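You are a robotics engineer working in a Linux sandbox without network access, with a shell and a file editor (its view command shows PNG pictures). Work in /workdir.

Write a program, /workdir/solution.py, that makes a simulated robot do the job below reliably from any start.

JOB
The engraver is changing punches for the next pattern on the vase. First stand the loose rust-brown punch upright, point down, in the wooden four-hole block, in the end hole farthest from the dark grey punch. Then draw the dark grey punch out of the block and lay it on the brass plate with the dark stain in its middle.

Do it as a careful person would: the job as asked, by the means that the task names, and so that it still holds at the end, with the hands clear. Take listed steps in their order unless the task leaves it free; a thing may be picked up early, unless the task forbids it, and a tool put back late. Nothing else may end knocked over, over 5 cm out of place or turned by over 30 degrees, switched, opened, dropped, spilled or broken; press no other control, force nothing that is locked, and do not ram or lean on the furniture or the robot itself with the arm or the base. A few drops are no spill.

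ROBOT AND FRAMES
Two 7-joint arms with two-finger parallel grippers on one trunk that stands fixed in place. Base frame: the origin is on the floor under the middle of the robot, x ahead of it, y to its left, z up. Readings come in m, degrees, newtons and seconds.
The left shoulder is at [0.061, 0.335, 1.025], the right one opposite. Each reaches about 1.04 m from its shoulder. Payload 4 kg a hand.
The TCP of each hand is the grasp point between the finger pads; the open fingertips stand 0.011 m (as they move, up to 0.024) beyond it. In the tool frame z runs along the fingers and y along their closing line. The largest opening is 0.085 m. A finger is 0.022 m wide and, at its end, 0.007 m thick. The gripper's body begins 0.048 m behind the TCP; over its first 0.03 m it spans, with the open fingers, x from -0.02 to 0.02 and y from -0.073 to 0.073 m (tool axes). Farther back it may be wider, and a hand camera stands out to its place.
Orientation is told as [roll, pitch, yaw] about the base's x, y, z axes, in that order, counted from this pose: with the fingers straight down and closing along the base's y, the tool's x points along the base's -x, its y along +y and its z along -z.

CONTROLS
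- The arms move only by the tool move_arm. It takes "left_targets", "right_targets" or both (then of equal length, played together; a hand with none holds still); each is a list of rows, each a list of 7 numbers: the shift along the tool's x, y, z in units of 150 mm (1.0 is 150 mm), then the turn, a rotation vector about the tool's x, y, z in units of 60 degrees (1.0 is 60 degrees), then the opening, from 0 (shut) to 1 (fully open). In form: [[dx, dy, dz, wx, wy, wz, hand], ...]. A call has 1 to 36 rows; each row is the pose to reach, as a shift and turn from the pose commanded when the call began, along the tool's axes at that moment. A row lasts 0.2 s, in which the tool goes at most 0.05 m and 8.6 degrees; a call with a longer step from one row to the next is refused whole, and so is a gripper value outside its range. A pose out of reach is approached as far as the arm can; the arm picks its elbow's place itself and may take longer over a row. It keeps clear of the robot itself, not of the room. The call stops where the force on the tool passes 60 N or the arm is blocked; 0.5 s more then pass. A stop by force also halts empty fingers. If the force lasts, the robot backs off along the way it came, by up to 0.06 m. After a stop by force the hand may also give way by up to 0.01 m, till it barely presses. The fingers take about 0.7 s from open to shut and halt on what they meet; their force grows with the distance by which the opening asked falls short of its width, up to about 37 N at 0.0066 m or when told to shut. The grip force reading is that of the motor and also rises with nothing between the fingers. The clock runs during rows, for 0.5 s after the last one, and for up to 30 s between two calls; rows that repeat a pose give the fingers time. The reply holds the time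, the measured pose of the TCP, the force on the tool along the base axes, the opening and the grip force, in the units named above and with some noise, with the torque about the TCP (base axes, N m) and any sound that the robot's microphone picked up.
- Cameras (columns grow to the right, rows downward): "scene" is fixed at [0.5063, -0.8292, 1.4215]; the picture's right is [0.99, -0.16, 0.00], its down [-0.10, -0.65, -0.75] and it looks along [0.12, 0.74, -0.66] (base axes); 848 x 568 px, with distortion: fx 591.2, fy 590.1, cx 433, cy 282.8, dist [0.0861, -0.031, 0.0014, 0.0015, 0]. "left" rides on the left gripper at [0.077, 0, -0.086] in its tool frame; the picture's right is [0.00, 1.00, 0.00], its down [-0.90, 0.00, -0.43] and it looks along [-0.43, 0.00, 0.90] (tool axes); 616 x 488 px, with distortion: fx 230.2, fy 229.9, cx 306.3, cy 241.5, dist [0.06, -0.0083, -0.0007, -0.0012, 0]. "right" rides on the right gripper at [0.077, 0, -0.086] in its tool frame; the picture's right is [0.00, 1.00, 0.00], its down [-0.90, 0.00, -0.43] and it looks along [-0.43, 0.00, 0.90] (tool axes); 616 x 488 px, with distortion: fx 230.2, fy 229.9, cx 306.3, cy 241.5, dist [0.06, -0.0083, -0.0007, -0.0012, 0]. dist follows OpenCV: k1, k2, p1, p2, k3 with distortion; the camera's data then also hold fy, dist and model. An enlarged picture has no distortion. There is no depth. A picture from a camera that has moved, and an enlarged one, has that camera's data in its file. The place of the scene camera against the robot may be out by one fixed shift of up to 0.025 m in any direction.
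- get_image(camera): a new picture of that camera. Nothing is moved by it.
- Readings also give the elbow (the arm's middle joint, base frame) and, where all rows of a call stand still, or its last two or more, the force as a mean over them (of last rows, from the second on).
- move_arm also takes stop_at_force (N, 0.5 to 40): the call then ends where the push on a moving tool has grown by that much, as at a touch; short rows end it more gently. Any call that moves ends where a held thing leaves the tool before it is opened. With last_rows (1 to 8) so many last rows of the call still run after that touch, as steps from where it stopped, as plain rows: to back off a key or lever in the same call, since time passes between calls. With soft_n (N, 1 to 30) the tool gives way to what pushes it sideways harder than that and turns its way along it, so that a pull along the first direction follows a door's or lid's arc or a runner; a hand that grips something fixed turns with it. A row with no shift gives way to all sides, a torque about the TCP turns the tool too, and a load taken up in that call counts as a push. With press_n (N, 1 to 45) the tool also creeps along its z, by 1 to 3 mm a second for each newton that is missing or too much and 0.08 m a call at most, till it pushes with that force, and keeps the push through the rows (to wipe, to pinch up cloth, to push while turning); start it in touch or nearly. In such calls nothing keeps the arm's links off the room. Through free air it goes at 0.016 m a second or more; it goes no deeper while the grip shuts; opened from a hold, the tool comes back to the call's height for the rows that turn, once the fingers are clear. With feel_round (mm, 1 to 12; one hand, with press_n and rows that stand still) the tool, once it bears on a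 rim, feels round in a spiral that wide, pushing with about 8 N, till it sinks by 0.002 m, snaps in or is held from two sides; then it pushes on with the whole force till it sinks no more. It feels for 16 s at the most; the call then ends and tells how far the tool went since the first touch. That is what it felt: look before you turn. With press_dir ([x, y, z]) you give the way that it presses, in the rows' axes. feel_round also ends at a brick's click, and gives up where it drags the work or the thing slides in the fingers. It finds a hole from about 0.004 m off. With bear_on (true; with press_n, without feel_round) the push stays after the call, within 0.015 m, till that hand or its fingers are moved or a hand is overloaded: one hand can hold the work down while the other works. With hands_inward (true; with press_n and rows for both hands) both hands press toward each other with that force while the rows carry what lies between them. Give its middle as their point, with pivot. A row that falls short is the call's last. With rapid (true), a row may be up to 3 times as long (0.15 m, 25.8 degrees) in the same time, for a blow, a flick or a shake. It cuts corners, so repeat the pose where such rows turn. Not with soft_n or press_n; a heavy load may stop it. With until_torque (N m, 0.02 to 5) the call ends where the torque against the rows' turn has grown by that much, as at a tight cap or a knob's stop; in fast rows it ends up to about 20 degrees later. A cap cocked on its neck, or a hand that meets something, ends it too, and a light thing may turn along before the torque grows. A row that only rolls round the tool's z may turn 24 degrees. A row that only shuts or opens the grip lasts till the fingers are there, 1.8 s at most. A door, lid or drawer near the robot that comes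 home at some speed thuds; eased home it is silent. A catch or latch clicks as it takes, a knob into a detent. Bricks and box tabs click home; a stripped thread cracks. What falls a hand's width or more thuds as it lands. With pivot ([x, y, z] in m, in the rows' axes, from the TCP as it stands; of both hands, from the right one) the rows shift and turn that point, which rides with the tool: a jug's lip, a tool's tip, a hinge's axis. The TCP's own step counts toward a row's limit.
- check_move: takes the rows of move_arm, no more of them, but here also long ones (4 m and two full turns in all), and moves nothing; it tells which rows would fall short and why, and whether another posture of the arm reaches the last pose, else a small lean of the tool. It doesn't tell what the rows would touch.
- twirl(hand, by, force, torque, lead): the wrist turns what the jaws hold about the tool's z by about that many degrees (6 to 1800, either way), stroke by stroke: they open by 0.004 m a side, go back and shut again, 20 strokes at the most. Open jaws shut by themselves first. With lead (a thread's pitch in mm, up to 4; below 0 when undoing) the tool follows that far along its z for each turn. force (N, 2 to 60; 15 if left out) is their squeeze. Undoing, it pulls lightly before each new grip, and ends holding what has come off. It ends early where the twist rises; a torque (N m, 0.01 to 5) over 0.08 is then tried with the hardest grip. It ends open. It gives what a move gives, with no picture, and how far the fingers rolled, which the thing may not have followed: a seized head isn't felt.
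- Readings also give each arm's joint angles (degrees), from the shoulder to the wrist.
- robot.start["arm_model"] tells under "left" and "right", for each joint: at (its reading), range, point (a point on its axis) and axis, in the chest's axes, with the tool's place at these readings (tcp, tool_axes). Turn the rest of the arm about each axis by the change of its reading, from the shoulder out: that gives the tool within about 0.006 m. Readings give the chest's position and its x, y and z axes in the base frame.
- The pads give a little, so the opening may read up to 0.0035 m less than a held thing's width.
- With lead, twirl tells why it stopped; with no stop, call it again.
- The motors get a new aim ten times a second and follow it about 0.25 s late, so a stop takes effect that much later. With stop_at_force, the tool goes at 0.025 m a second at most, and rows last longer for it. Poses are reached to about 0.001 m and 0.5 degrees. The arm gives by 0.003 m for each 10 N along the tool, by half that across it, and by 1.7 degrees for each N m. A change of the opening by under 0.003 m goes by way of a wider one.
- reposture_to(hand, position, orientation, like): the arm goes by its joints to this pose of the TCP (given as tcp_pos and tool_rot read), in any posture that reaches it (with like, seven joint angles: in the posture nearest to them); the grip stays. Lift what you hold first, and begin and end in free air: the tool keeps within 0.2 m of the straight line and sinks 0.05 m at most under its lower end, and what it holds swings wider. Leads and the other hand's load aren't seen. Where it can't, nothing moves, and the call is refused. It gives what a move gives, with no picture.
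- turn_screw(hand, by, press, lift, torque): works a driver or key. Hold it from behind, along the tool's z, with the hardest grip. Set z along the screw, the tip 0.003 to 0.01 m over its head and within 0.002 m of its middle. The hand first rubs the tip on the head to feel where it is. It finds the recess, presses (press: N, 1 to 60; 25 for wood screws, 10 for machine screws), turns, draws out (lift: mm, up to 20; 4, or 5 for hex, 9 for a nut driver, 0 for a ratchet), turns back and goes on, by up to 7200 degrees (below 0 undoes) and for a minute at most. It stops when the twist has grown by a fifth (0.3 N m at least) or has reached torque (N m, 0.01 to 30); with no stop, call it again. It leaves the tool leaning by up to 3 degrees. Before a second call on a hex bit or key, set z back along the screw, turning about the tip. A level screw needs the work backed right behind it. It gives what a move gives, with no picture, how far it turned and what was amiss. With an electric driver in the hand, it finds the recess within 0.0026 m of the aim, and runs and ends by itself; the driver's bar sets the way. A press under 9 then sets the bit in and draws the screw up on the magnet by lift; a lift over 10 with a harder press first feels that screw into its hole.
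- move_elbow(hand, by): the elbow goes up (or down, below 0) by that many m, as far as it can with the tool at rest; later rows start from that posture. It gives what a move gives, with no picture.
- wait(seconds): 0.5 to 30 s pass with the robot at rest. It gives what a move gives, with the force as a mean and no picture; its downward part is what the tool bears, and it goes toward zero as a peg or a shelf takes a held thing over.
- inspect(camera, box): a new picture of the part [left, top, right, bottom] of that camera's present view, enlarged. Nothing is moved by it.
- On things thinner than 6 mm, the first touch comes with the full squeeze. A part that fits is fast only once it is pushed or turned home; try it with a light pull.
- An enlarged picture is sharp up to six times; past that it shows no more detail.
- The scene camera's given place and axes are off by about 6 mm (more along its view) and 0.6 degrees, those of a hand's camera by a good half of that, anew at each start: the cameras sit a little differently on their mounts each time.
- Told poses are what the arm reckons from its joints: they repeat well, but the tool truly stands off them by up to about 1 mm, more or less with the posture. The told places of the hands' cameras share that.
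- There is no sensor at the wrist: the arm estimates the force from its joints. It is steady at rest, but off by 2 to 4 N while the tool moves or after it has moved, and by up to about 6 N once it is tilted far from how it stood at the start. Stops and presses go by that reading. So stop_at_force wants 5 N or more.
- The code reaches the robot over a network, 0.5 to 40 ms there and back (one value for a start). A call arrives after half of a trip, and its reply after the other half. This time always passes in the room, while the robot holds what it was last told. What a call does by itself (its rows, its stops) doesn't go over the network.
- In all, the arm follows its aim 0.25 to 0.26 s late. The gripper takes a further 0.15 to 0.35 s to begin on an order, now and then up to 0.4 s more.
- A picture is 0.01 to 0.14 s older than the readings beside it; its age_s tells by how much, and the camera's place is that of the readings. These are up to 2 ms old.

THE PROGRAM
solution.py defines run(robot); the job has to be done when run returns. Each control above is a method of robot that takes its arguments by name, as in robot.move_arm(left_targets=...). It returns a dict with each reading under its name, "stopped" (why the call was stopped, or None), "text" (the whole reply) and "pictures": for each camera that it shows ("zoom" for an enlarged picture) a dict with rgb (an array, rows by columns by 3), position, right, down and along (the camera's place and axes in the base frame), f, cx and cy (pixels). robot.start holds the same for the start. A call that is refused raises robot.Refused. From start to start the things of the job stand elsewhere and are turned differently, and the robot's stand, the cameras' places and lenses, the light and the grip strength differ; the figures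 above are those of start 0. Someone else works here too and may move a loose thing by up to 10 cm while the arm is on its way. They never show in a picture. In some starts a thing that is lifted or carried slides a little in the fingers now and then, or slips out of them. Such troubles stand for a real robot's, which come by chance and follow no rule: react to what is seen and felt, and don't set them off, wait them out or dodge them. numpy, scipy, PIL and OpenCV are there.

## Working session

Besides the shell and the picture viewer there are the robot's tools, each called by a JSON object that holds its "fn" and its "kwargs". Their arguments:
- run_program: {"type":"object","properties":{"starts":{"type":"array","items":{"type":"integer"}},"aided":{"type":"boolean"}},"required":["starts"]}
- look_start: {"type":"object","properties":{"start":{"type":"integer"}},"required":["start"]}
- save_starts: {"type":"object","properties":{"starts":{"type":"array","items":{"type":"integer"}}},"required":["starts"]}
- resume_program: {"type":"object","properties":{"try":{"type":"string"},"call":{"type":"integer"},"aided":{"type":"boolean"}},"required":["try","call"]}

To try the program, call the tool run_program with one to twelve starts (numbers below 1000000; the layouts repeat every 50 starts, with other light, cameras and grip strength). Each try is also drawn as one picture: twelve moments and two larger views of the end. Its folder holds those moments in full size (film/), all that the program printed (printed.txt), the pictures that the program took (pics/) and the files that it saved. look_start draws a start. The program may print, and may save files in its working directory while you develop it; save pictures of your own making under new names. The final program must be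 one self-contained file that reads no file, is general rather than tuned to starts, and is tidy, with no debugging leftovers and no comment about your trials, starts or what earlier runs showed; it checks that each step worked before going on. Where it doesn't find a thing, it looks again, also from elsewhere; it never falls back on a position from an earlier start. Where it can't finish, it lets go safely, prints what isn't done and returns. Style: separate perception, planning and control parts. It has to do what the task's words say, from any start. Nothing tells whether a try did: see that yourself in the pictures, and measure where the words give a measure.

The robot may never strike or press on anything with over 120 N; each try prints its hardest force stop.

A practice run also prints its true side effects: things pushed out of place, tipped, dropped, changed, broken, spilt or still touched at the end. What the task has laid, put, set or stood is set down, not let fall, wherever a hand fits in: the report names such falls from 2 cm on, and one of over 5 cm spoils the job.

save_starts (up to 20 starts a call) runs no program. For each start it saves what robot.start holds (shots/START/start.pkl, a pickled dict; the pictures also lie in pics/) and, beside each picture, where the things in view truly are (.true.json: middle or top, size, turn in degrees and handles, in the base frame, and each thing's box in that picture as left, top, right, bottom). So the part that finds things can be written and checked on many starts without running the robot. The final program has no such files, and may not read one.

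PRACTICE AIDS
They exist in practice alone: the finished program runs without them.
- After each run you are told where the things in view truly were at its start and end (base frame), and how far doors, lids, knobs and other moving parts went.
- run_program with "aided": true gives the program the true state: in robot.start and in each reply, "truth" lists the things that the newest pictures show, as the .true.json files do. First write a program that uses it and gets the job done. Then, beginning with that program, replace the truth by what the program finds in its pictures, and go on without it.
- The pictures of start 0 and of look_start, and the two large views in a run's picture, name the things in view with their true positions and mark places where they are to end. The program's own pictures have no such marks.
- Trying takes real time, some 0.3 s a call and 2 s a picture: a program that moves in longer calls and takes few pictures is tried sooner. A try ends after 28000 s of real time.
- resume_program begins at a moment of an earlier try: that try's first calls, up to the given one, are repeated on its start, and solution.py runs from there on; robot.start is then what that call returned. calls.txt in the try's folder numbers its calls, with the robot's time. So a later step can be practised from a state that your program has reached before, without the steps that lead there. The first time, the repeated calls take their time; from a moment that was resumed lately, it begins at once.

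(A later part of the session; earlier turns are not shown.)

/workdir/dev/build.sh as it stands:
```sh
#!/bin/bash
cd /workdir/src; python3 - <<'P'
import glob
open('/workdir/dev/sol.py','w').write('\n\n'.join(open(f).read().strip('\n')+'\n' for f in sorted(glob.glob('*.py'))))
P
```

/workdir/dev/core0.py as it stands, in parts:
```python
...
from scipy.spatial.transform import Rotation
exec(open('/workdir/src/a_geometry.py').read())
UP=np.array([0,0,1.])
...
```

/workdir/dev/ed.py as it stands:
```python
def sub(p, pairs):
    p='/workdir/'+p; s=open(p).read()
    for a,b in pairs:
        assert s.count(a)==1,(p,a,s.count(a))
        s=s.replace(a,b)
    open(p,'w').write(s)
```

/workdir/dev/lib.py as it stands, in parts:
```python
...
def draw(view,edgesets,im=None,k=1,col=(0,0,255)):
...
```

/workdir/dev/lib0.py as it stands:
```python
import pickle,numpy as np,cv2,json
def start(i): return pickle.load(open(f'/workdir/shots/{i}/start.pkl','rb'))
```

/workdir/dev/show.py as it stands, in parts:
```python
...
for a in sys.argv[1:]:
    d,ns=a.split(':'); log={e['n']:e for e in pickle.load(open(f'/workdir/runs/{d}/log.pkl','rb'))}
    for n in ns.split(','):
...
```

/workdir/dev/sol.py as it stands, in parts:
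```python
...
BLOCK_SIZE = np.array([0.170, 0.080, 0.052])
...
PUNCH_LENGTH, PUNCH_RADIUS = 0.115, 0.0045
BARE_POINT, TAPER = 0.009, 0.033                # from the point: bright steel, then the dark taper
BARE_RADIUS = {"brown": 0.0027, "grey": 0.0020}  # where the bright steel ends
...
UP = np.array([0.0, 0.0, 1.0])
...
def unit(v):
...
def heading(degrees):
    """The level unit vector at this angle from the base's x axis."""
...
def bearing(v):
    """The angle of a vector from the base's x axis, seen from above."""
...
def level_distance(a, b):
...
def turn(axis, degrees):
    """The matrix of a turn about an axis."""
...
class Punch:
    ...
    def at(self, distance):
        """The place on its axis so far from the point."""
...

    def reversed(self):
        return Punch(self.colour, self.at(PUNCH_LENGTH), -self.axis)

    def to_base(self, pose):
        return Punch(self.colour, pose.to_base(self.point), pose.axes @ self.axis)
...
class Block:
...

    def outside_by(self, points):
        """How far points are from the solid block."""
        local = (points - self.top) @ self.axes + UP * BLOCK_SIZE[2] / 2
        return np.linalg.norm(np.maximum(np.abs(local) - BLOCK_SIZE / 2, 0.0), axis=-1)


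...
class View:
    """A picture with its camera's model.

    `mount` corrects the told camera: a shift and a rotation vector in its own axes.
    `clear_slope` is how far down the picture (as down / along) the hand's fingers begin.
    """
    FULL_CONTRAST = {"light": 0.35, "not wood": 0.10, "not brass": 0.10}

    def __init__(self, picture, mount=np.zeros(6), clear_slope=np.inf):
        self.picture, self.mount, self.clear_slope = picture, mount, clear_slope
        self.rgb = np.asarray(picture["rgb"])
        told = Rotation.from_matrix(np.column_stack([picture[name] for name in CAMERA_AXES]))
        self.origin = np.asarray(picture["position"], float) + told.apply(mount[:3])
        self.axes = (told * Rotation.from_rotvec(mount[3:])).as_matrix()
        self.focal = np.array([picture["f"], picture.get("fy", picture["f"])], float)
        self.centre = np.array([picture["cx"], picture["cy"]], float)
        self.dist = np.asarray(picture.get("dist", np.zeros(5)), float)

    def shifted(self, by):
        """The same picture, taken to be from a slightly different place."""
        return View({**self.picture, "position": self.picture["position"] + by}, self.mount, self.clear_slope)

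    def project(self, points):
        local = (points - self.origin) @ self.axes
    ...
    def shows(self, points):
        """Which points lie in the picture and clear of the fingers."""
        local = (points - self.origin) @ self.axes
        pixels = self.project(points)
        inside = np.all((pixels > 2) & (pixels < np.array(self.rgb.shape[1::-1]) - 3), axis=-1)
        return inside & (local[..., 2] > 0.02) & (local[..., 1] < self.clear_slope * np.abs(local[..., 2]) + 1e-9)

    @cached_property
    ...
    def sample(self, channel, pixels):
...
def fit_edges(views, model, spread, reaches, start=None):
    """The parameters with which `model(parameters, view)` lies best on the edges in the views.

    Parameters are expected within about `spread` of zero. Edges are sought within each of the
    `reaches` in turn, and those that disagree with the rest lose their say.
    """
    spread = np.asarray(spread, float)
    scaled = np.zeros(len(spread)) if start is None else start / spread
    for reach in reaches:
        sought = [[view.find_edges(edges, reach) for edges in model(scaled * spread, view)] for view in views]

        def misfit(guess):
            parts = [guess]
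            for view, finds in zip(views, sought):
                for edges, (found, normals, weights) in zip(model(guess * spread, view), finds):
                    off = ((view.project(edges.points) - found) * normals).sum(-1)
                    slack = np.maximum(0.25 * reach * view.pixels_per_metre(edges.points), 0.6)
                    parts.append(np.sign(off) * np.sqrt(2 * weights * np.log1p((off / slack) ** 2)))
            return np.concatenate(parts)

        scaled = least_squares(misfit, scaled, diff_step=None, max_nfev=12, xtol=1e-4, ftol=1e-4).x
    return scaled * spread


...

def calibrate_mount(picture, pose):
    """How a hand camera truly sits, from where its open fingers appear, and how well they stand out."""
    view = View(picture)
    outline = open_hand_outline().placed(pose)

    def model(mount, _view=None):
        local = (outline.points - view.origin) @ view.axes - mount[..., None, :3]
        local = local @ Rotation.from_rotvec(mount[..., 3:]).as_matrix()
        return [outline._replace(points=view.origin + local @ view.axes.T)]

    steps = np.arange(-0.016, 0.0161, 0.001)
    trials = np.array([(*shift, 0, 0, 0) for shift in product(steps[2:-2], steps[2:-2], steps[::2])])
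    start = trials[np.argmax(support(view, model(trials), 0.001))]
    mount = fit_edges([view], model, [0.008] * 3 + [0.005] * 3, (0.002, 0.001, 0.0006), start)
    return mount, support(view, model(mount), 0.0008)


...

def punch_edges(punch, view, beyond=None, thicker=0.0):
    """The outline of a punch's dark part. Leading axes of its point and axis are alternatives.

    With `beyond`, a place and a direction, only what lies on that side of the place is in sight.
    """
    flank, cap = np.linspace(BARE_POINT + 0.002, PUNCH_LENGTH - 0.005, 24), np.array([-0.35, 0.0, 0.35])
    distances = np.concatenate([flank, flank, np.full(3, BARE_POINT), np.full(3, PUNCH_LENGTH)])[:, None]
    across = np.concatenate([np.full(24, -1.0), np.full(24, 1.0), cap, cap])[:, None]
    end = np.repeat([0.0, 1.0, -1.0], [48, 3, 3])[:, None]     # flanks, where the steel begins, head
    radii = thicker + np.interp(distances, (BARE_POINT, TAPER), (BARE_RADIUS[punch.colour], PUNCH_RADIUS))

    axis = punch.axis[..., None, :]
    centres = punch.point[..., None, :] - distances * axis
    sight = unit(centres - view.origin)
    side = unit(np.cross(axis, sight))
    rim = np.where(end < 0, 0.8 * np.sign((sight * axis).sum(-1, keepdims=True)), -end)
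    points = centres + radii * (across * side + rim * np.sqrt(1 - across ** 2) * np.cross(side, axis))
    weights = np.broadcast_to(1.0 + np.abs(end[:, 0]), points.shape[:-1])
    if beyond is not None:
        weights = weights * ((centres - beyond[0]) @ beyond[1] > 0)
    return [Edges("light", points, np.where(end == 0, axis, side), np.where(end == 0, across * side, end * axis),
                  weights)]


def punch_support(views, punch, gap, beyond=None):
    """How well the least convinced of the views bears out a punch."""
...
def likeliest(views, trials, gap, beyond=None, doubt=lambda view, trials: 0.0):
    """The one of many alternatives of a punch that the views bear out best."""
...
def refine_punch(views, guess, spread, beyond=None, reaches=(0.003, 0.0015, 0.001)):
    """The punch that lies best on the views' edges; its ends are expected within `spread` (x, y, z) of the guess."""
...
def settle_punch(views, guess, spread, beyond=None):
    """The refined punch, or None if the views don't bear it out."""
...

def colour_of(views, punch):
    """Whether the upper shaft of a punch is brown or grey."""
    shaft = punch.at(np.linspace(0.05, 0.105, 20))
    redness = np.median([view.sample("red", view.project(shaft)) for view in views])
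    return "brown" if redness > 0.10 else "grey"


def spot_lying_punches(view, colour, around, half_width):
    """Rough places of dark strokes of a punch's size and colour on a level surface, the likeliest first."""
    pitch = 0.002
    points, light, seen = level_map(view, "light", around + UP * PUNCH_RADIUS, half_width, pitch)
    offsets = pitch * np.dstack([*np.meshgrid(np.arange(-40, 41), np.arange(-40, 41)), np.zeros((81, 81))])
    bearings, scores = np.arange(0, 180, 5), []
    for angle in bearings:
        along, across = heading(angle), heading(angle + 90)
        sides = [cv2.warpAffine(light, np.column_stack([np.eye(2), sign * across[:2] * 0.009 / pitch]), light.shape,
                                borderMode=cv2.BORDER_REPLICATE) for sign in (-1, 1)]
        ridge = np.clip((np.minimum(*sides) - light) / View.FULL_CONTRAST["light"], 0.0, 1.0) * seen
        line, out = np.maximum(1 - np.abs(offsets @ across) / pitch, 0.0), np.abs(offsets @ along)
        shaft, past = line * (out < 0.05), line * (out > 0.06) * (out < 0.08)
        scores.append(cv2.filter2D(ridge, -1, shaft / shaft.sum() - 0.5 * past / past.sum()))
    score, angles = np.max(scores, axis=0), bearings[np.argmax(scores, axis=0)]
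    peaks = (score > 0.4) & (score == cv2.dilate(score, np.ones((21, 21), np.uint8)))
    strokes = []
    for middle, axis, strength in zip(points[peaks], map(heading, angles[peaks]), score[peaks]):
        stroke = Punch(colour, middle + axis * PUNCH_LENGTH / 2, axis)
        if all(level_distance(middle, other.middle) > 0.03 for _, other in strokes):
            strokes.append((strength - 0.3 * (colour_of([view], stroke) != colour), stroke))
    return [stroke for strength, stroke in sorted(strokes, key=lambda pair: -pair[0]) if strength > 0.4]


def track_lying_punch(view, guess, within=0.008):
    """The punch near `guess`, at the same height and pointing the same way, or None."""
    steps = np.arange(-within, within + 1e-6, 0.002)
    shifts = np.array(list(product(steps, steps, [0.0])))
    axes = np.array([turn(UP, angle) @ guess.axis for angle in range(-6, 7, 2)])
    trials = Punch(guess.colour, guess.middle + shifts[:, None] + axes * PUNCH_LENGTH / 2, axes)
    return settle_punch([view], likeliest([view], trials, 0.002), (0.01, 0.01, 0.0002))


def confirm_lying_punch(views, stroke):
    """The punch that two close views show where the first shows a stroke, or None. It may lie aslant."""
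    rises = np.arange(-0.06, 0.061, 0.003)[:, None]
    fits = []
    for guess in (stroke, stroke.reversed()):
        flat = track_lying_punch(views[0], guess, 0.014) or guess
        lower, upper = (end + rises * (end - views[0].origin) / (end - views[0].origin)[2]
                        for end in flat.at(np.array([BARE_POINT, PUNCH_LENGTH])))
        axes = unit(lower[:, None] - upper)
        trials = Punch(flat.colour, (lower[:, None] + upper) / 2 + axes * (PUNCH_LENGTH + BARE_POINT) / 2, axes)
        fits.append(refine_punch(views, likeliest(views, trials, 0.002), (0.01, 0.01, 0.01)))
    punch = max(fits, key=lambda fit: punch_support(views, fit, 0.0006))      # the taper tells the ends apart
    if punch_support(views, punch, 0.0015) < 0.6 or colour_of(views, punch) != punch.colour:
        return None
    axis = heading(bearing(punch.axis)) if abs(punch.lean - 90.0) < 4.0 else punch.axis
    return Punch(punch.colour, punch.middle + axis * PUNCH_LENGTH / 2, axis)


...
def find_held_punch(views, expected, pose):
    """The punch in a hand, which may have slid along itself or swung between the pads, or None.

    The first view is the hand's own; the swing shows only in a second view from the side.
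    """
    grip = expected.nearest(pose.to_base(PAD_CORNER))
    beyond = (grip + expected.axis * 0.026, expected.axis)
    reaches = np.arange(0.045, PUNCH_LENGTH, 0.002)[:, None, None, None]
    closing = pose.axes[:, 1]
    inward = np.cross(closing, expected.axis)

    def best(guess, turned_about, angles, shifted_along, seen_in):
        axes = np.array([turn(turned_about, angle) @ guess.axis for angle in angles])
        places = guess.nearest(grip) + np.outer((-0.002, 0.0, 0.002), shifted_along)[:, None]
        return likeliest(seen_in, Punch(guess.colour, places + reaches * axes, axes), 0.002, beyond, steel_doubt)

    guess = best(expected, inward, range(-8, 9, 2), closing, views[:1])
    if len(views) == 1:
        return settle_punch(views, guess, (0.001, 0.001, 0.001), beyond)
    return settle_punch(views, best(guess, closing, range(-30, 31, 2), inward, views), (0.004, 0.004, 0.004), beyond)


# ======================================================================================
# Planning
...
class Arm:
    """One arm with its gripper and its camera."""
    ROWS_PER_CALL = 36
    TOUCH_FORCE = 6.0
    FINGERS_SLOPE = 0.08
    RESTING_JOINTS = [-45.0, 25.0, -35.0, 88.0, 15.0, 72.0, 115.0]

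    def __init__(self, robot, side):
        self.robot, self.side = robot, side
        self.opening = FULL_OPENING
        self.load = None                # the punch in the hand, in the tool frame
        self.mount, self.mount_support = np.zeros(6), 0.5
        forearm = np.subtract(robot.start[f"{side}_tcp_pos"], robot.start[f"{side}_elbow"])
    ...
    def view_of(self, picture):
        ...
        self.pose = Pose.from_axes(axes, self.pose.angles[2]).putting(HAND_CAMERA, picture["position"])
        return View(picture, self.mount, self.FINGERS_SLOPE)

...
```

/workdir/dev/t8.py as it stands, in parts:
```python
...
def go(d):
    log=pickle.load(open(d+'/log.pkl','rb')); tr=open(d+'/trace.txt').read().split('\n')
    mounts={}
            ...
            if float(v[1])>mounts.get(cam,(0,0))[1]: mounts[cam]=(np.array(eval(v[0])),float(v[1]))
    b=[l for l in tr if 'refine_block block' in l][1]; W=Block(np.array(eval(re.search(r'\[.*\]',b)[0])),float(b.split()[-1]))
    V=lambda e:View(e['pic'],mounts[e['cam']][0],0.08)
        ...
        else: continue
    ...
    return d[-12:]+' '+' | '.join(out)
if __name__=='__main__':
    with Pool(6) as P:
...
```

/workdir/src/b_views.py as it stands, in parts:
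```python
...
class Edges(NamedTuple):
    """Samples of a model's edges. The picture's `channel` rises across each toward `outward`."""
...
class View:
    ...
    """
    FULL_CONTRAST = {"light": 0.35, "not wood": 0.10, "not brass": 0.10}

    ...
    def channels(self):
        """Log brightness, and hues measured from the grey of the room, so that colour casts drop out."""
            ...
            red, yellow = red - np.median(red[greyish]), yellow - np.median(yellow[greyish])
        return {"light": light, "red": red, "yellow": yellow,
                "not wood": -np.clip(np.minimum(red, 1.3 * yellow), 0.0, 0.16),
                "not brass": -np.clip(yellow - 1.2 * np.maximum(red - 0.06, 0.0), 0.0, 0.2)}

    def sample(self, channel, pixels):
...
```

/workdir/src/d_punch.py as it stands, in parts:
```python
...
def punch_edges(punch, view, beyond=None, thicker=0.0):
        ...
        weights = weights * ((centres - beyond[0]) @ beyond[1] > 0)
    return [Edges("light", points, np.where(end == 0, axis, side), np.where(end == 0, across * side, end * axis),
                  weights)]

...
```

View /tmp/a.png

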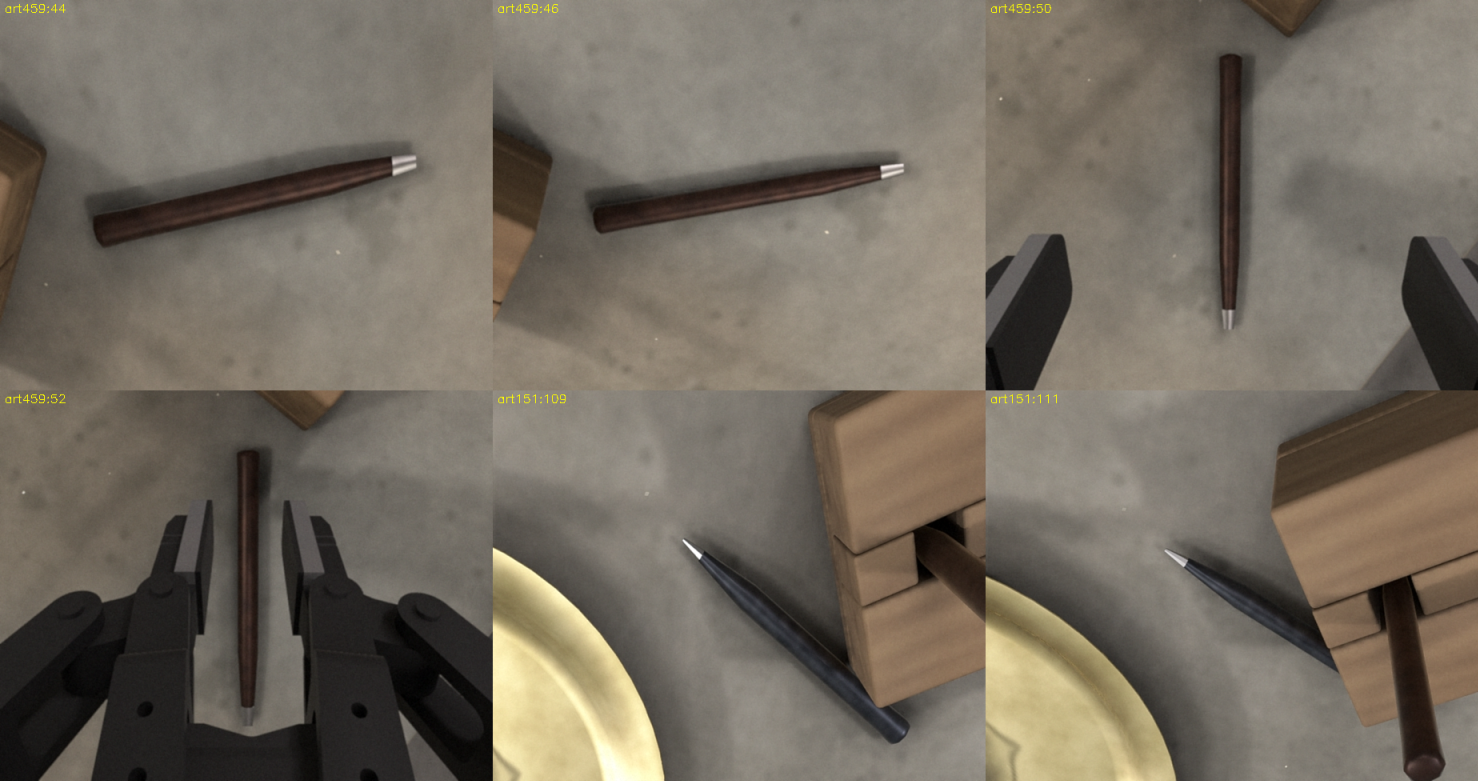

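```bash
cd /workdir/dev; cp -r ../src /tmp/src_v1; python3 - <<'P'
from ed import sub
sub('src/a_geometry.py',[
('''    def reversed(self):
        return Punch(self.colour, self.at(PUNCH_LENGTH), -self.axis)
''','''    def reversed(self):
        """The punch that has its dark part in the same place, but its point at the other end."""
        return Punch(self.colour, self.at(PUNCH_LENGTH + BARE_POINT), -self.axis)
'''),
('''    def outside_by(self, points):
        """How far points are from the solid block."""
        local = (points - self.top) @ self.axes + UP * BLOCK_SIZE[2] / 2
        return np.linalg.norm(np.maximum(np.abs(local) - BLOCK_SIZE / 2, 0.0), axis=-1)
''','''    def from_middle(self, points):
        return (points - self.top) @ self.axes + UP * BLOCK_SIZE[2] / 2

    def outside_by(self, points):
        """How far points are from the solid block."""
        return np.linalg.norm(np.maximum(np.abs(self.from_middle(points)) - BLOCK_SIZE / 2, 0.0), axis=-1)

    def hides(self, points, eye):
        """Which points lie behind the block, as seen from the eye."""
        origin, half = self.from_middle(eye), BLOCK_SIZE / 2 + (0.002, 0.002, -0.002)
        sight = self.from_middle(points) - origin + 1e-9
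        crossings = np.array([(-half - origin) / sight, (half - origin) / sight])
        return crossings.min(axis=0).max(axis=-1) < np.minimum(crossings.max(axis=0).min(axis=-1), 1.0)
'''),
])
sub('src/b_views.py',[
('''    `clear_slope` is how far down the picture (as down / along) the hand's fingers begin.
''','''    `opening` is that of the fingers in front of a hand's camera, and `screen` a block that may hide things.
'''),
('''mount=np.zeros(6), clear_slope=np.inf):
        self.picture, self.mount, self.clear_slope = picture, mount, clear_slope
''','''mount=np.zeros(6), opening=None, screen=None):
        self.picture, self.mount, self.opening, self.screen = picture, mount, opening, screen
'''),
('''self.mount, self.clear_slope)

''','''self.mount, self.opening)

    def screened(self, block):
        """The same picture, for looking at things that a block may hide."""
        return View(self.picture, self.mount, self.opening, block)

'''),
('''        """Which points lie in the picture and clear of the fingers."""
        local = (points - self.origin) @ self.axes
        pixels = self.project(points)
        inside = np.all((pixels > 2) & (pixels < np.array(self.rgb.shape[1::-1]) - 3), axis=-1)
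        return inside & (local[..., 2] > 0.02) & (local[..., 1] < self.clear_slope * np.abs(local[..., 2]) + 1e-9)
''','''        """Which points lie in the picture, past the fingers or between them, and not behind the screen."""
        right, down, along = np.moveaxis((points - self.origin) @ self.axes, -1, 0)
        pixels = self.project(points)
        seen = np.all((pixels > 2) & (pixels < np.array(self.rgb.shape[1::-1]) - 3), axis=-1) & (along > 0.02)
        if self.opening is not None:
            between = np.abs(right) < 3.2 * min(self.opening, 0.03) * along
            seen &= down < np.where(between, 0.6, 0.08) * along
        return seen if self.screen is None else seen & ~self.screen.hides(points, self.origin)
'''),
('least_squares(misfit, scaled, diff_step=None, max_nfev','least_squares(misfit, scaled, max_nfev'),
])
sub('src/f_arm.py',[
('    FINGERS_SLOPE = 0.08\n',''),
('View(picture, self.mount, self.FINGERS_SLOPE)','View(picture, self.mount, self.width if self.load is None else 0.0)'),
])
sub('src/d_punch.py',[
('''def punch_edges(punch, view, beyond=None, thicker=0.0):''','''def punch_edges(punch, view, beyond=None, thicker=0.0, swapped=0.0):'''),
('''only what lies on that side of the place is in sight.
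''','''only what lies on that side of the place is in sight.
    `swapped` is the share of the taper that is moved to the other end.
'''),
('''    radii = thicker + np.interp(distances, (BARE_POINT, TAPER), (BARE_RADIUS[punch.colour], PUNCH_RADIUS))
''','''    own, other = np.interp([distances, PUNCH_LENGTH + BARE_POINT - distances], (BARE_POINT, TAPER),
                           (BARE_RADIUS[punch.colour], PUNCH_RADIUS))
    radii = own + swapped * (other - own) + thicker
'''),
('''def colour_of(views, punch):
    """Whether the upper shaft of a punch is brown or grey."""
    shaft = punch.at(np.linspace(0.05, 0.105, 20))
    redness = np.median([view.sample("red", view.project(shaft)) for view in views])
    return "brown" if redness > 0.10 else "grey"
''','''def swapped_share(views, punch, beyond=None):
    """About 0 if the views show a taper at the end taken for the point, 1 if at the other, else in between."""
    def model(by, view):
        return punch_edges(punch, view, beyond, by[0], 0.5 + by[1])

    return 0.5 + fit_edges(views, model, (0.0003, 0.5), (0.003, 0.0015))[1]


def colour_of(views, punch):
    """Whether the upper shaft of a punch is brown or grey."""
    shaft = punch.at(np.linspace(0.045, 0.105, 20))
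    redness = np.concatenate([view.sample("red", view.project(shaft))[view.shows(shaft)] for view in views])
    return "brown" if 2 * np.sum(redness > 0.10) > len(redness) else "grey"
'''),
('''def track_lying_punch(view, guess, within=0.008):
    """The punch near `guess`, at the same height and pointing the same way, or None."""
    steps = np.arange(-within, within + 1e-6, 0.002)
    shifts = np.array(list(product(steps, steps, [0.0])))
    axes = np.array([turn(UP, angle) @ guess.axis for angle in range(-6, 7, 2)])
    trials = Punch(guess.colour, guess.middle + shifts[:, None] + axes * PUNCH_LENGTH / 2, axes)
    return settle_punch([view], likeliest([view], trials, 0.002), (0.01, 0.01, 0.0002))
''','''def match_lying_punch(view, guess, along, across):
    """The likeliest place of a punch within these distances of `guess`, at the same height."""
    steps = product(np.arange(-along, along + 1e-6, 0.002), np.arange(-across, across + 1e-6, 0.002))
    shifts = np.array(list(steps)) @ [heading(bearing(guess.axis) + angle) for angle in (0, 90)]
    axes = np.array([turn(UP, angle) @ guess.axis for angle in range(-8, 9, 2)])
    return likeliest([view], Punch(guess.colour, guess.middle + shifts[:, None] + axes * PUNCH_LENGTH / 2, axes), 0.002)


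def track_lying_punch(view, guess):
    """The punch near `guess`, at the same height and pointing the same way, or None."""
    return settle_punch([view], match_lying_punch(view, guess, 0.008, 0.008), (0.01, 0.01, 0.0002))
'''),
('''    fits = []
    for guess in (stroke, stroke.reversed()):
        flat = track_lying_punch(views[0], guess, 0.014) or guess
        lower, upper = (end + rises * (end - views[0].origin) / (end - views[0].origin)[2]
                        for end in flat.at(np.array([BARE_POINT, PUNCH_LENGTH])))
        axes = unit(lower[:, None] - upper)
        trials = Punch(flat.colour, (lower[:, None] + upper) / 2 + axes * (PUNCH_LENGTH + BARE_POINT) / 2, axes)
        fits.append(refine_punch(views, likeliest(views, trials, 0.002), (0.01, 0.01, 0.01)))
    punch = max(fits, key=lambda fit: punch_support(views, fit, 0.0006))      # the taper tells the ends apart
    if punch_support(views, punch, 0.0015) < 0.6 or colour_of(views, punch) != punch.colour:
        return None
''','''    fits = []
    for view in views:
        lower, upper = (end + rises * (end - view.origin) / (end - view.origin)[2]
                        for end in match_lying_punch(view, stroke, 0.036, 0.016).at(np.array([BARE_POINT, PUNCH_LENGTH])))
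        axes = unit(lower[:, None] - upper)
        trials = Punch(stroke.colour, (lower[:, None] + upper) / 2 + axes * (PUNCH_LENGTH + BARE_POINT) / 2, axes)
        fits.append(refine_punch(views, likeliest(views, trials, 0.002), (0.01, 0.01, 0.01)))
    punch = max(fits, key=lambda fit: punch_support(views, fit, 0.0015))
    if swapped_share(views, punch) > 0.5:
        punch = refine_punch(views, punch.reversed(), (0.01, 0.01, 0.01))
    if (punch_support(views, punch, 0.0015) < 0.6 or swapped_share(views, punch) > 0.3
            or colour_of(views, punch) != punch.colour):
        return None
'''),
('two close views show where the first shows a stroke','two close views show at a stroke'),
('''    if len(views) == 1:
        return settle_punch(views, guess, (0.001, 0.001, 0.001), beyond)
    return settle_punch(views, best(guess, closing, range(-30, 31, 2), inward, views), (0.004, 0.004, 0.004), beyond)
''','''    if len(views) == 1:
        punch = settle_punch(views, guess, (0.001, 0.001, 0.001), beyond)
    else:
        punch = settle_punch(views, best(guess, closing, range(-30, 31, 2), inward, views), (0.004,) * 3, beyond)
    return punch if punch is not None and swapped_share(views, punch, beyond) < 0.6 else None
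'''),
])
P
./build.sh
cat > t9.py <<'P'
# replay lying-punch confirmations from logs, against the truth in the trace
from lib import *
import sol,pickle,re,sys
from multiprocessing import Pool
def go(d):
    log={e['n']:e for e in pickle.load(open(d+'/log.pkl','rb'))}; tr=open(d+'/trace.txt').read().split('\n')
    mounts={}
    for i,l in enumerate(tr):
        if 'calibrate_mount' in l:
            cam='left' if "'left'" in tr[i-1] else 'right'; v=eval(l.split('calibrate_mount')[1]); 
            if float(v[1])>mounts.get(cam,(0,0))[1]: mounts[cam]=(np.array(eval(v[0])),float(v[1]))
    b=[l for l in tr if 'refine_block block' in l][1]; W=Block(np.array(eval(re.search(r'\[.*\]',b)[0])),float(b.split()[-1]))
    V=lambda e:View(e['pic'],mounts[e['cam']][0],0.085,W)
    out=[]; pics=[]; true={'brown':W.top+[-0.029,0.257,-0.048],'grey':W.top}; strokes=[]; k=0; fresh=True
    for l in tr:
        if 'TRUE engraving' in l: true['brown']=np.array(eval(re.search(r'\[.*?\]',l)[0]))
        if 'TRUE dot' in l: true['grey']=np.array(eval(re.search(r'\[.*?\]',l)[0]))
        if 'spot_lying' in l:
            ss=[Punch(s.split()[0],*[np.array(eval(x)) for x in re.findall(r'\[.*?\]',s)[1:3]]) for s in eval(l.split('spot_lying_punches')[1])]
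            if fresh: strokes=ss[:3]; fresh=False
            else: strokes+=[s for s in ss if W.outside_by(s.middle)<0.01][:2]; fresh=True
        if 'zoom<stereo<find_punch' in l: pics.append(int(l.split()[0]))
        if 'confirm_lying' in l and strokes:
            st=strokes.pop(0); k+=1
            near=level_distance(st.middle,true[st.colour])<0.06
            if k>25 and not (k<150 and (near or 'None' not in l)) or (near and k>6 and len(out)>12): continue
            views=[V(log[n]) for n in pics[-2:]]; t=time.time()
            p=confirm_lying_punch(views,st)
            if p is None and not near: continue
            out.append(f"{d[-4:]} {pics[-2]} {st.colour} near={near} old={'None' not in l} "+('None' if p is None else f"err {(p.middle-true[st.colour])*1000} bear {bearing(p.axis):.0f} lean {p.lean:.0f} sup {punch_support(views,p,0.0015):.2f} swap {swapped_share(views,p):.2f}")+f' {time.time()-t:.1f}s')
    return '\n'.join(out)
if __name__=='__main__':
    with Pool(2) as P:
        for r in P.imap(go,sorted(sum([glob.glob('/workdir/runs/'+a+'*') for a in sys.argv[1:]],[]))): print(r)
P
time OMP_NUM_THREADS=1 python3 t9.py 012
```

```text
t100 15 brown near=True old=True err [ 0.18 -1.4  -1.05] bear -91 lean 90 sup 0.98 swap -0.12 1.0s
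t100 112 grey near=True old=True err [ 0.17  0.32 -0.25] bear 80 lean 90 sup 0.89 swap -0.18 0.7s
t100 149 grey near=True old=True err [0.58 0.73 0.91] bear 75 lean 90 sup 0.89 swap -0.13 0.7s
t151 13 brown near=True old=True err [-0.01 -0.36  0.2 ] bear -90 lean 90 sup 0.98 swap -0.12 0.9s
t151 40 brown near=True old=True err [-0.11  0.53  0.33] bear -90 lean 90 sup 0.97 swap -0.13 0.8s
t151 109 grey near=True old=False err [ 3.19  8.39 -0.26] bear 34 lean 90 sup 0.60 swap 0.41 0.8s
t151 135 grey near=True old=False None 0.7s
t151 161 grey near=False old=False err [ 240.44 -532.68    2.68] bear 97 lean 90 sup 0.50 swap -0.83 0.8s
t151 225 grey near=True old=False None 0.8s
t151 229 grey near=True old=False None 0.7s
t151 246 grey near=True old=False None 0.8s
t151 250 grey near=True old=False None 0.8s
t151 276 grey near=True old=False None 0.8s
t151 351 grey near=True old=False None 0.8s
t151 370 grey near=True old=False None 0.9s
t151 374 grey near=True old=False None 0.9s
t202 13 brown near=True old=True err [-0.03 -0.68  1.4 ] bear -90 lean 90 sup 0.98 swap -0.13 0.8s
t202 40 brown near=True old=True err [-1.51 -0.36  0.39] bear -89 lean 90 sup 0.98 swap -0.11 0.8s
t202 132 grey near=True old=True err [ 0.26  1.08 -0.16] bear 75 lean 90 sup 0.86 swap -0.14 0.8s
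t253 13 brown near=True old=True err [ 0.04 -1.11  0.24] bear -91 lean 90 sup 0.98 swap -0.11 0.9s
t253 43 brown near=True old=True err [-1.58 -0.11  0.33] bear -104 lean 90 sup 0.95 swap -0.13 0.8s
t253 119 grey near=True old=True err [-2.26  1.37 -0.77] bear 45 lean 90 sup 0.95 swap -0.11 0.7s
t253 157 grey near=True old=True err [-2.12  1.1  -0.53] bear 75 lean 90 sup 0.88 swap -0.18 0.7s
t304 15 brown near=True old=True err [-0.6  -0.39  1.01] bear -90 lean 90 sup 0.98 swap -0.09 0.8s
t304 46 brown near=True old=True err [-0.01 -0.17  1.01] bear -89 lean 90 sup 0.99 swap -0.36 0.7s
t304 117 grey near=True old=True err [0.39 1.8  0.32] bear 114 lean 90 sup 0.95 swap -0.12 0.7s
t304 153 grey near=True old=True err [ 1.45  1.63 -0.44] bear 74 lean 90 sup 0.91 swap -0.21 0.7s
t357 15 brown near=True old=True err [ 0.73 -0.51  0.21] bear -91 lean 90 sup 0.86 swap -0.11 0.8s
t357 43 brown near=True old=True err [-0.14 -0.08 -0.92] bear -89 lean 90 sup 0.92 swap -0.10 0.8s
t357 109 grey near=True old=True err [-0.24  1.66 -0.71] bear 62 lean 90 sup 0.90 swap -0.12 0.8s
t357 145 grey near=True old=True err [-0.45  1.52 -2.73] bear 60 lean 90 sup 0.86 swap -0.12 0.7s
t408 14 brown near=True old=True err [ 0.9  -0.52  0.73] bear -91 lean 90 sup 0.98 swap -0.13 0.9s
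t408 44 brown near=True old=True err [-0.38 -0.71  1.3 ] bear -85 lean 90 sup 0.98 swap -0.12 0.7s
t408 170 grey near=False old=False err [1632.87  920.03  723.51] bear 112 lean 106 sup 0.60 swap 0.23 0.8s
t408 174 grey near=False old=False err [1610.76 1096.08  717.91] bear 103 lean 90 sup 0.56 swap -0.10 0.8s
t408 178 grey near=False old=True err [1602.75 1107.7   725.35] bear 100 lean 90 sup 0.61 swap -0.12 0.8s
t408 386 grey near=False old=True err [1606.84 1107.48  720.19] bear 100 lean 90 sup 0.61 swap -0.41 0.8s
t459 14 brown near=True old=True err [ 0.32 -0.33  1.79] bear -91 lean 90 sup 0.99 swap -0.12 0.8s
t459 44 brown near=True old=True err [-0.1   0.07 -0.24] bear 129 lean 90 sup 0.99 swap -0.07 0.8s
t459 66 brown near=True old=True err [-0.08 -0.13 -0.14] bear 129 lean 90 sup 0.99 swap -0.05 0.7s
t459 87 brown near=True old=True err [-0.03 -0.28 -0.18] bear 129 lean 90 sup 0.99 swap -0.02 0.8s
t459 111 brown near=True old=True err [ 0.02  0.27 -0.82] bear 129 lean 90 sup 0.98 swap -0.07 0.8s
t459 134 brown near=True old=True err [-0.09  0.19 -0.05] bear 129 lean 90 sup 0.99 swap -0.04 0.8s
t459 156 brown near=True old=True err [ 0.26 -0.31 -0.85] bear 129 lean 90 sup 0.98 swap -0.04 0.8s
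t459 179 brown near=True old=True err [-0.13  0.02 -0.02] bear 129 lean 90 sup 0.98 swap -0.08 0.8s
t459 201 brown near=True old=True err [ 0.19 -0.22 -0.62] bear 129 lean 90 sup 0.99 swap -0.05 0.7s
t459 222 brown near=True old=True err [ 0.49 -0.32 -0.76] bear 129 lean 90 sup 0.98 swap -0.03 0.7s
t459 246 brown near=True old=True err [ 0.4  -0.44 -0.66] bear 129 lean 90 sup 0.99 swap -0.04 0.7s
t459 267 brown near=True old=True err [-1.29 -0.61  2.53] bear 129 lean 90 sup 0.99 swap -0.06 0.7s
t459 291 brown near=True old=True err [ 0.05 -0.29 -0.06] bear 129 lean 90 sup 0.99 swap -0.05 0.7s
t510 15 brown near=True old=True err [ 1.4  -0.63 -0.05] bear -90 lean 90 sup 0.97 swap -0.17 0.9s
t510 50 brown near=True old=True None 0.8s
t510 136 brown near=True old=True err [-1.98 -0.25  0.04] bear -133 lean 90 sup 1.00 swap -0.45 0.7s
t510 209 grey near=True old=True err [-0.35  1.53 -2.01] bear 61 lean 90 sup 0.87 swap -0.08 0.7s
t510 246 grey near=True old=True err [-0.45  1.1  -0.13] bear 60 lean 90 sup 0.92 swap -0.11 0.7s
t563 14 brown near=True old=True err [ 0.19 -0.72  2.26] bear -91 lean 90 sup 0.98 swap -0.12 0.8s
t563 44 brown near=True old=True err [-1.93 -1.42 -0.44] bear -97 lean 90 sup 0.99 swap -0.46 0.8s
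t563 166 grey near=False old=False err [670.51 623.01 719.  ] bear 101 lean 90 sup 0.64 swap 0.12 0.7s
t563 195 grey near=False old=False err [655.12 815.06 721.73] bear 95 lean 90 sup 0.60 swap 0.61 0.7s
real	0m57.302s
user	1m34.161s
sys	0m5.338s
```

```bash
cd /workdir/dev; cat > t10.py <<'P'
from lib import *
import sol,pickle,re,sys
def load(d):
    d='/workdir/runs/'+d
    log={e['n']:e for e in pickle.load(open(d+'/log.pkl','rb'))}; tr=open(d+'/trace.txt').read().split('\n')
    mounts={}
    for i,l in enumerate(tr):
        if 'calibrate_mount' in l:
            cam='left' if "'left'" in tr[i-1] else 'right'; v=eval(l.split('calibrate_mount')[1]); 
            if float(v[1])>mounts.get(cam,(0,0))[1]: mounts[cam]=(np.array(eval(v[0])),float(v[1]))
    b=[l for l in tr if 'refine_block block' in l][1]; W=Block(np.array(eval(re.search(r'\[.*\]',b)[0])),float(b.split()[-1]))
    return log,W,lambda n:View(log[n]['pic'],mounts[log[n]['cam']][0],0.085,W)
if __name__=='__main__':
  ims=[]
  for d,ns,st in [('012_start151',(109,111),Punch('grey',np.array([0.7467,-0.0814,0.7243]),np.array([0.819,0.574,0]))),('012_start151',(135,137),Punch('grey',np.array([0.7467,-0.0814,0.7243]),np.array([0.819,0.574,0]))),
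     ('012_start510',(50,52),Punch('brown',np.array([0.893,0.047,0.7243]),np.array([0.574,0.819,0])))]:
    log,W,V=load(d); views=[V(n) for n in ns]; fits=[]
    orig=sol.refine_punch
    def rp(*a,**k):
        p=orig(*a,**k); fits.append(p); print(d,p.middle,p.axis,[round(float(punch_support([v],p,0.0015)),2) for v in views],round(swapped_share(views,p),2)); return p
    sol.refine_punch=rp; confirm_lying_punch(views,st); sol.refine_punch=orig
    for v in views:
        im=None
        for p,c in zip(fits,[(0,0,255),(0,255,0),(255,255,0)]): im=draw(v,punch_edges(p,v),im,col=c)
        ims.append(im)
  cv2.imwrite('/tmp/a.png',cv2.resize(np.vstack([np.hstack(ims[0::2]),np.hstack(ims[1::2])]),None,fx=.85,fy=.85))
P
python3 t10.py
```

```text
012_start151 [ 0.73 -0.09  0.72] [ 0.79  0.49 -0.37] [0.52, 0.51] -0.01
012_start151 [ 0.73 -0.09  0.72] [ 0.83  0.55 -0.06] [0.6, 0.8] 0.06
012_start151 [ 0.73 -0.09  0.72] [ 0.83  0.56 -0.04] [0.61, 0.74] 0.08
012_start151 [ 0.73 -0.09  0.72] [ 0.83  0.53 -0.18] [0.62, 0.65] 0.29
012_start510 [ 0.83 -0.01  0.76] [0.52 0.78 0.33] [0.34, 0.57] -0.26
012_start510 [ 0.84 -0.01  0.76] [0.31 0.85 0.42] [0.63, 0.65] -0.36
```

View /tmp/a.png

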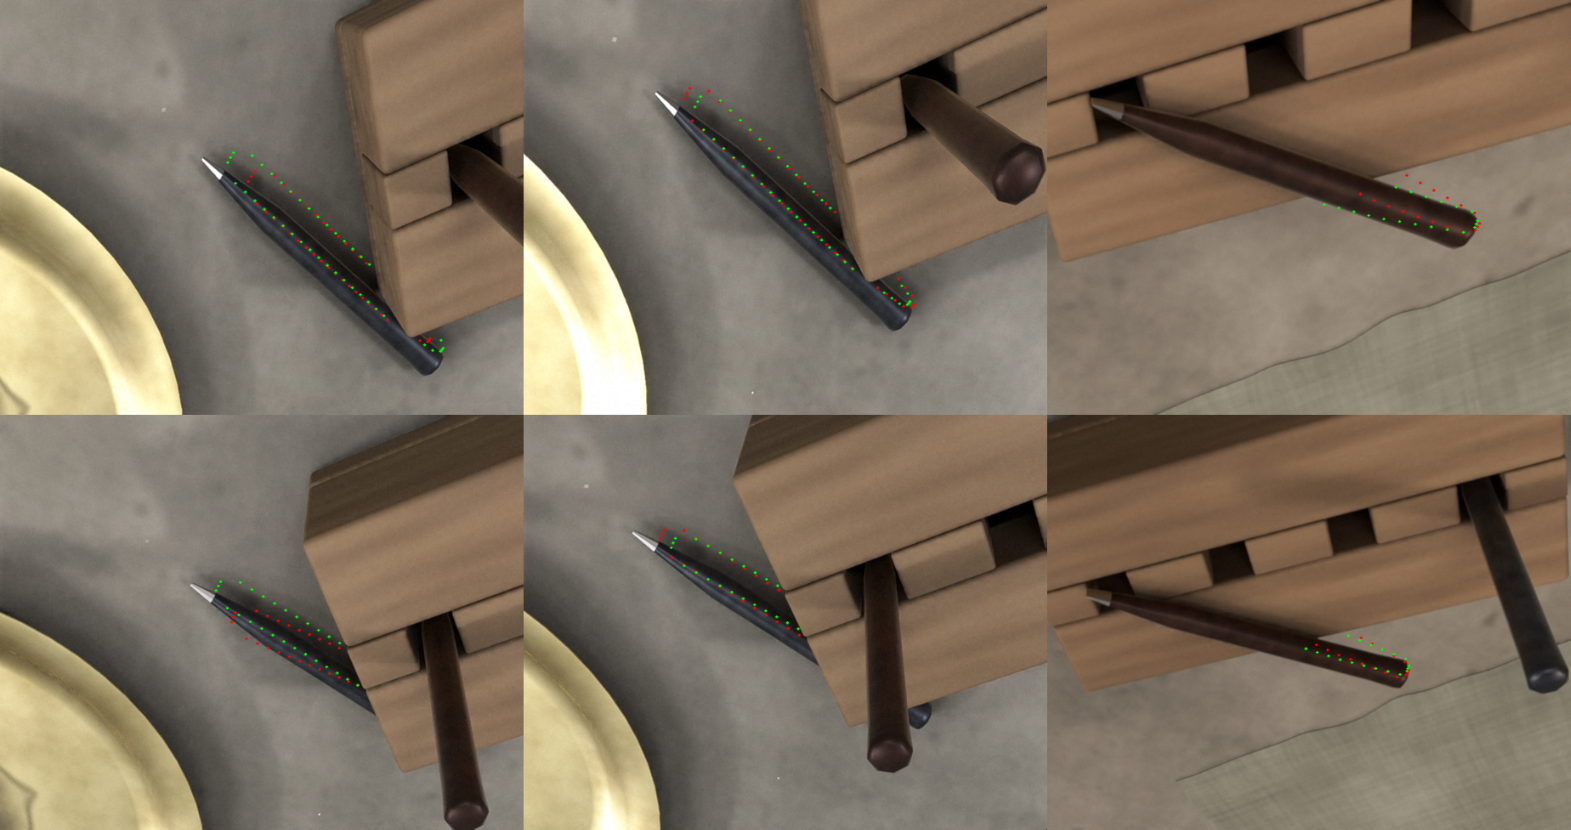

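```bash
cd /workdir/dev; python3 - <<'P'
from ed import sub
sub('src/b_views.py',[
('''{"light": 0.35, "not wood"''','''{"light": 0.35, "not brown": 0.4, "not grey": 0.4, "not wood"'''),
('''        return {"light": light, "red": red, "yellow": yellow,
''','''        return {"light": light, "red": red,
                "not brown": light - 1.5 * np.clip(red, 0.0, 0.3),
                "not grey": light + 2.5 * np.clip(yellow, -0.25, 0.0),
'''),
])
sub('src/d_punch.py',[
('''    return [Edges("light", points, np.where(end == 0, axis, side), np.where(end == 0, across * side, end * axis),
                  weights)]''','''    tangents, outward = np.where(end == 0, axis, side), np.where(end == 0, across * side, end * axis)
    return [Edges(f"not {punch.colour}", points, tangents, outward, weights)]'''),
])
P
./build.sh; python3 - <<'P'
from t10 import *
ims=[]
for d,ns,c in [('012_start151',(109,111),'not grey'),('012_start100',(149,),'not grey'),('012_start510',(50,),'not brown'),('012_start459',(52,),'not brown'),('011_start6005',(41,),'not brown')]:
    log,W,V=load(d)
    for n in ns:
        ch=V(n).channels[c]; ims.append(np.clip((ch-3.0)*100,0,255).astype(np.uint8))
cv2.imwrite('/tmp/a.png',cv2.resize(np.vstack([np.hstack(ims[:3]),np.hstack(ims[3:])]),None,fx=.7,fy=.7))
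P
OMP_NUM_THREADS=1 python3 t9.py 012 | grep -v t459 | cut -c1-130
```

```text
t100 15 brown near=True old=True err [ 0.17 -1.36 -1.05] bear -90 lean 90 sup 1.00 swap -0.12 0.8s
t100 112 grey near=True old=True err [ 0.11  0.36 -0.12] bear 80 lean 90 sup 0.92 swap -0.14 0.7s
t100 149 grey near=True old=True err [0.55 0.77 0.96] bear 75 lean 90 sup 0.93 swap -0.13 0.7s
t151 13 brown near=True old=True err [-0.02 -0.34  0.17] bear -90 lean 90 sup 1.00 swap -0.12 0.8s
t151 40 brown near=True old=True err [-0.12  0.55  0.3 ] bear -90 lean 90 sup 1.00 swap -0.12 0.8s
t151 109 grey near=True old=False err [-0.74 -0.99  1.28] bear -146 lean 90 sup 0.80 swap -0.11 0.8s
t151 135 grey near=True old=False err [-0.45 -1.17  0.26] bear -146 lean 90 sup 0.87 swap -0.10 0.8s
t151 198 grey near=False old=False err [ 199.87 -118.31   -4.11] bear 94 lean 90 sup 0.62 swap 0.51 0.8s
t151 225 grey near=True old=False None 0.8s
t151 229 grey near=True old=False None 0.8s
t151 246 grey near=True old=False err [-0.7  -1.12  0.33] bear -146 lean 90 sup 0.86 swap -0.13 0.8s
t151 250 grey near=True old=False err [-0.73 -1.4   0.71] bear -146 lean 90 sup 0.87 swap -0.17 0.8s
t151 276 grey near=True old=False err [-0.57 -1.19  0.51] bear -146 lean 90 sup 0.87 swap -0.16 0.8s
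t151 351 grey near=True old=False None 0.9s
t151 370 grey near=True old=False None 0.8s
t151 374 grey near=True old=False err [-0.52 -0.86  0.59] bear -146 lean 90 sup 0.85 swap -0.06 0.8s
t202 13 brown near=True old=True err [-0.04 -0.66  1.36] bear -90 lean 90 sup 1.00 swap -0.12 0.8s
t202 40 brown near=True old=True err [-1.51 -0.32  0.36] bear -89 lean 90 sup 1.00 swap -0.10 0.8s
t202 132 grey near=True old=True err [ 0.26  1.08 -0.2 ] bear 75 lean 90 sup 0.91 swap -0.15 0.7s
t253 13 brown near=True old=True err [ 0.04 -1.07  0.22] bear -91 lean 90 sup 1.00 swap -0.11 0.8s
t253 43 brown near=True old=True err [-1.59 -0.1   0.34] bear -104 lean 90 sup 1.00 swap -0.14 0.8s
t253 119 grey near=True old=True err [-2.2   1.43 -0.85] bear 45 lean 90 sup 1.00 swap -0.12 0.7s
t253 157 grey near=True old=True err [-2.14  1.09 -0.6 ] bear 75 lean 90 sup 0.97 swap -0.18 0.7s
t304 15 brown near=True old=True err [-0.62 -0.33  1.02] bear -90 lean 90 sup 1.00 swap -0.09 0.8s
t304 46 brown near=True old=True err [-0.01 -0.15  1.  ] bear -89 lean 90 sup 1.00 swap -0.35 0.7s
t304 117 grey near=True old=True err [0.4  1.79 0.31] bear 114 lean 90 sup 0.99 swap -0.12 0.7s
t304 153 grey near=True old=True err [ 1.44  1.62 -0.44] bear 74 lean 90 sup 0.94 swap -0.20 0.7s
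t357 15 brown near=True old=True err [ 0.72 -0.48  0.2 ] bear -91 lean 90 sup 0.91 swap -0.10 0.9s
t357 43 brown near=True old=True err [-0.15 -0.03 -0.92] bear -89 lean 90 sup 0.98 swap -0.09 0.8s
t357 109 grey near=True old=True err [-0.25  1.59 -0.83] bear 62 lean 90 sup 0.93 swap -0.10 0.8s
t357 145 grey near=True old=True err [-0.48  1.48 -2.74] bear 60 lean 90 sup 0.92 swap -0.12 0.7s
t408 14 brown near=True old=True err [ 0.89 -0.48  0.72] bear -90 lean 90 sup 1.00 swap -0.13 0.8s
t408 44 brown near=True old=True err [-0.37 -0.7   1.26] bear -85 lean 90 sup 1.00 swap -0.12 0.7s
t408 204 grey near=False old=False err [1621.47  994.64  725.39] bear 103 lean 90 sup 0.60 swap 0.07 0.8s
t510 15 brown near=True old=True err [ 1.39 -0.58 -0.03] bear -90 lean 90 sup 1.00 swap -0.20 0.7s
t510 50 brown near=True old=True None 0.7s
t510 136 brown near=True old=True err [-1.95 -0.22  0.01] bear -133 lean 90 sup 1.00 swap -0.45 0.7s
t510 209 grey near=True old=True err [-0.37  1.5  -2.02] bear 61 lean 90 sup 0.86 swap -0.09 0.7s
t510 246 grey near=True old=True err [-0.52  1.   -0.11] bear 60 lean 90 sup 0.94 swap -0.11 0.7s
t563 14 brown near=True old=True err [ 0.18 -0.71  2.24] bear -91 lean 90 sup 1.00 swap -0.12 0.7s
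t563 44 brown near=True old=True err [-1.92 -1.38 -0.5 ] bear -97 lean 90 sup 1.00 swap -0.42 0.7s
t563 195 grey near=False old=False err [654.98 815.18 721.8 ] bear 95 lean 90 sup 0.67 swap 0.56 0.8s
```

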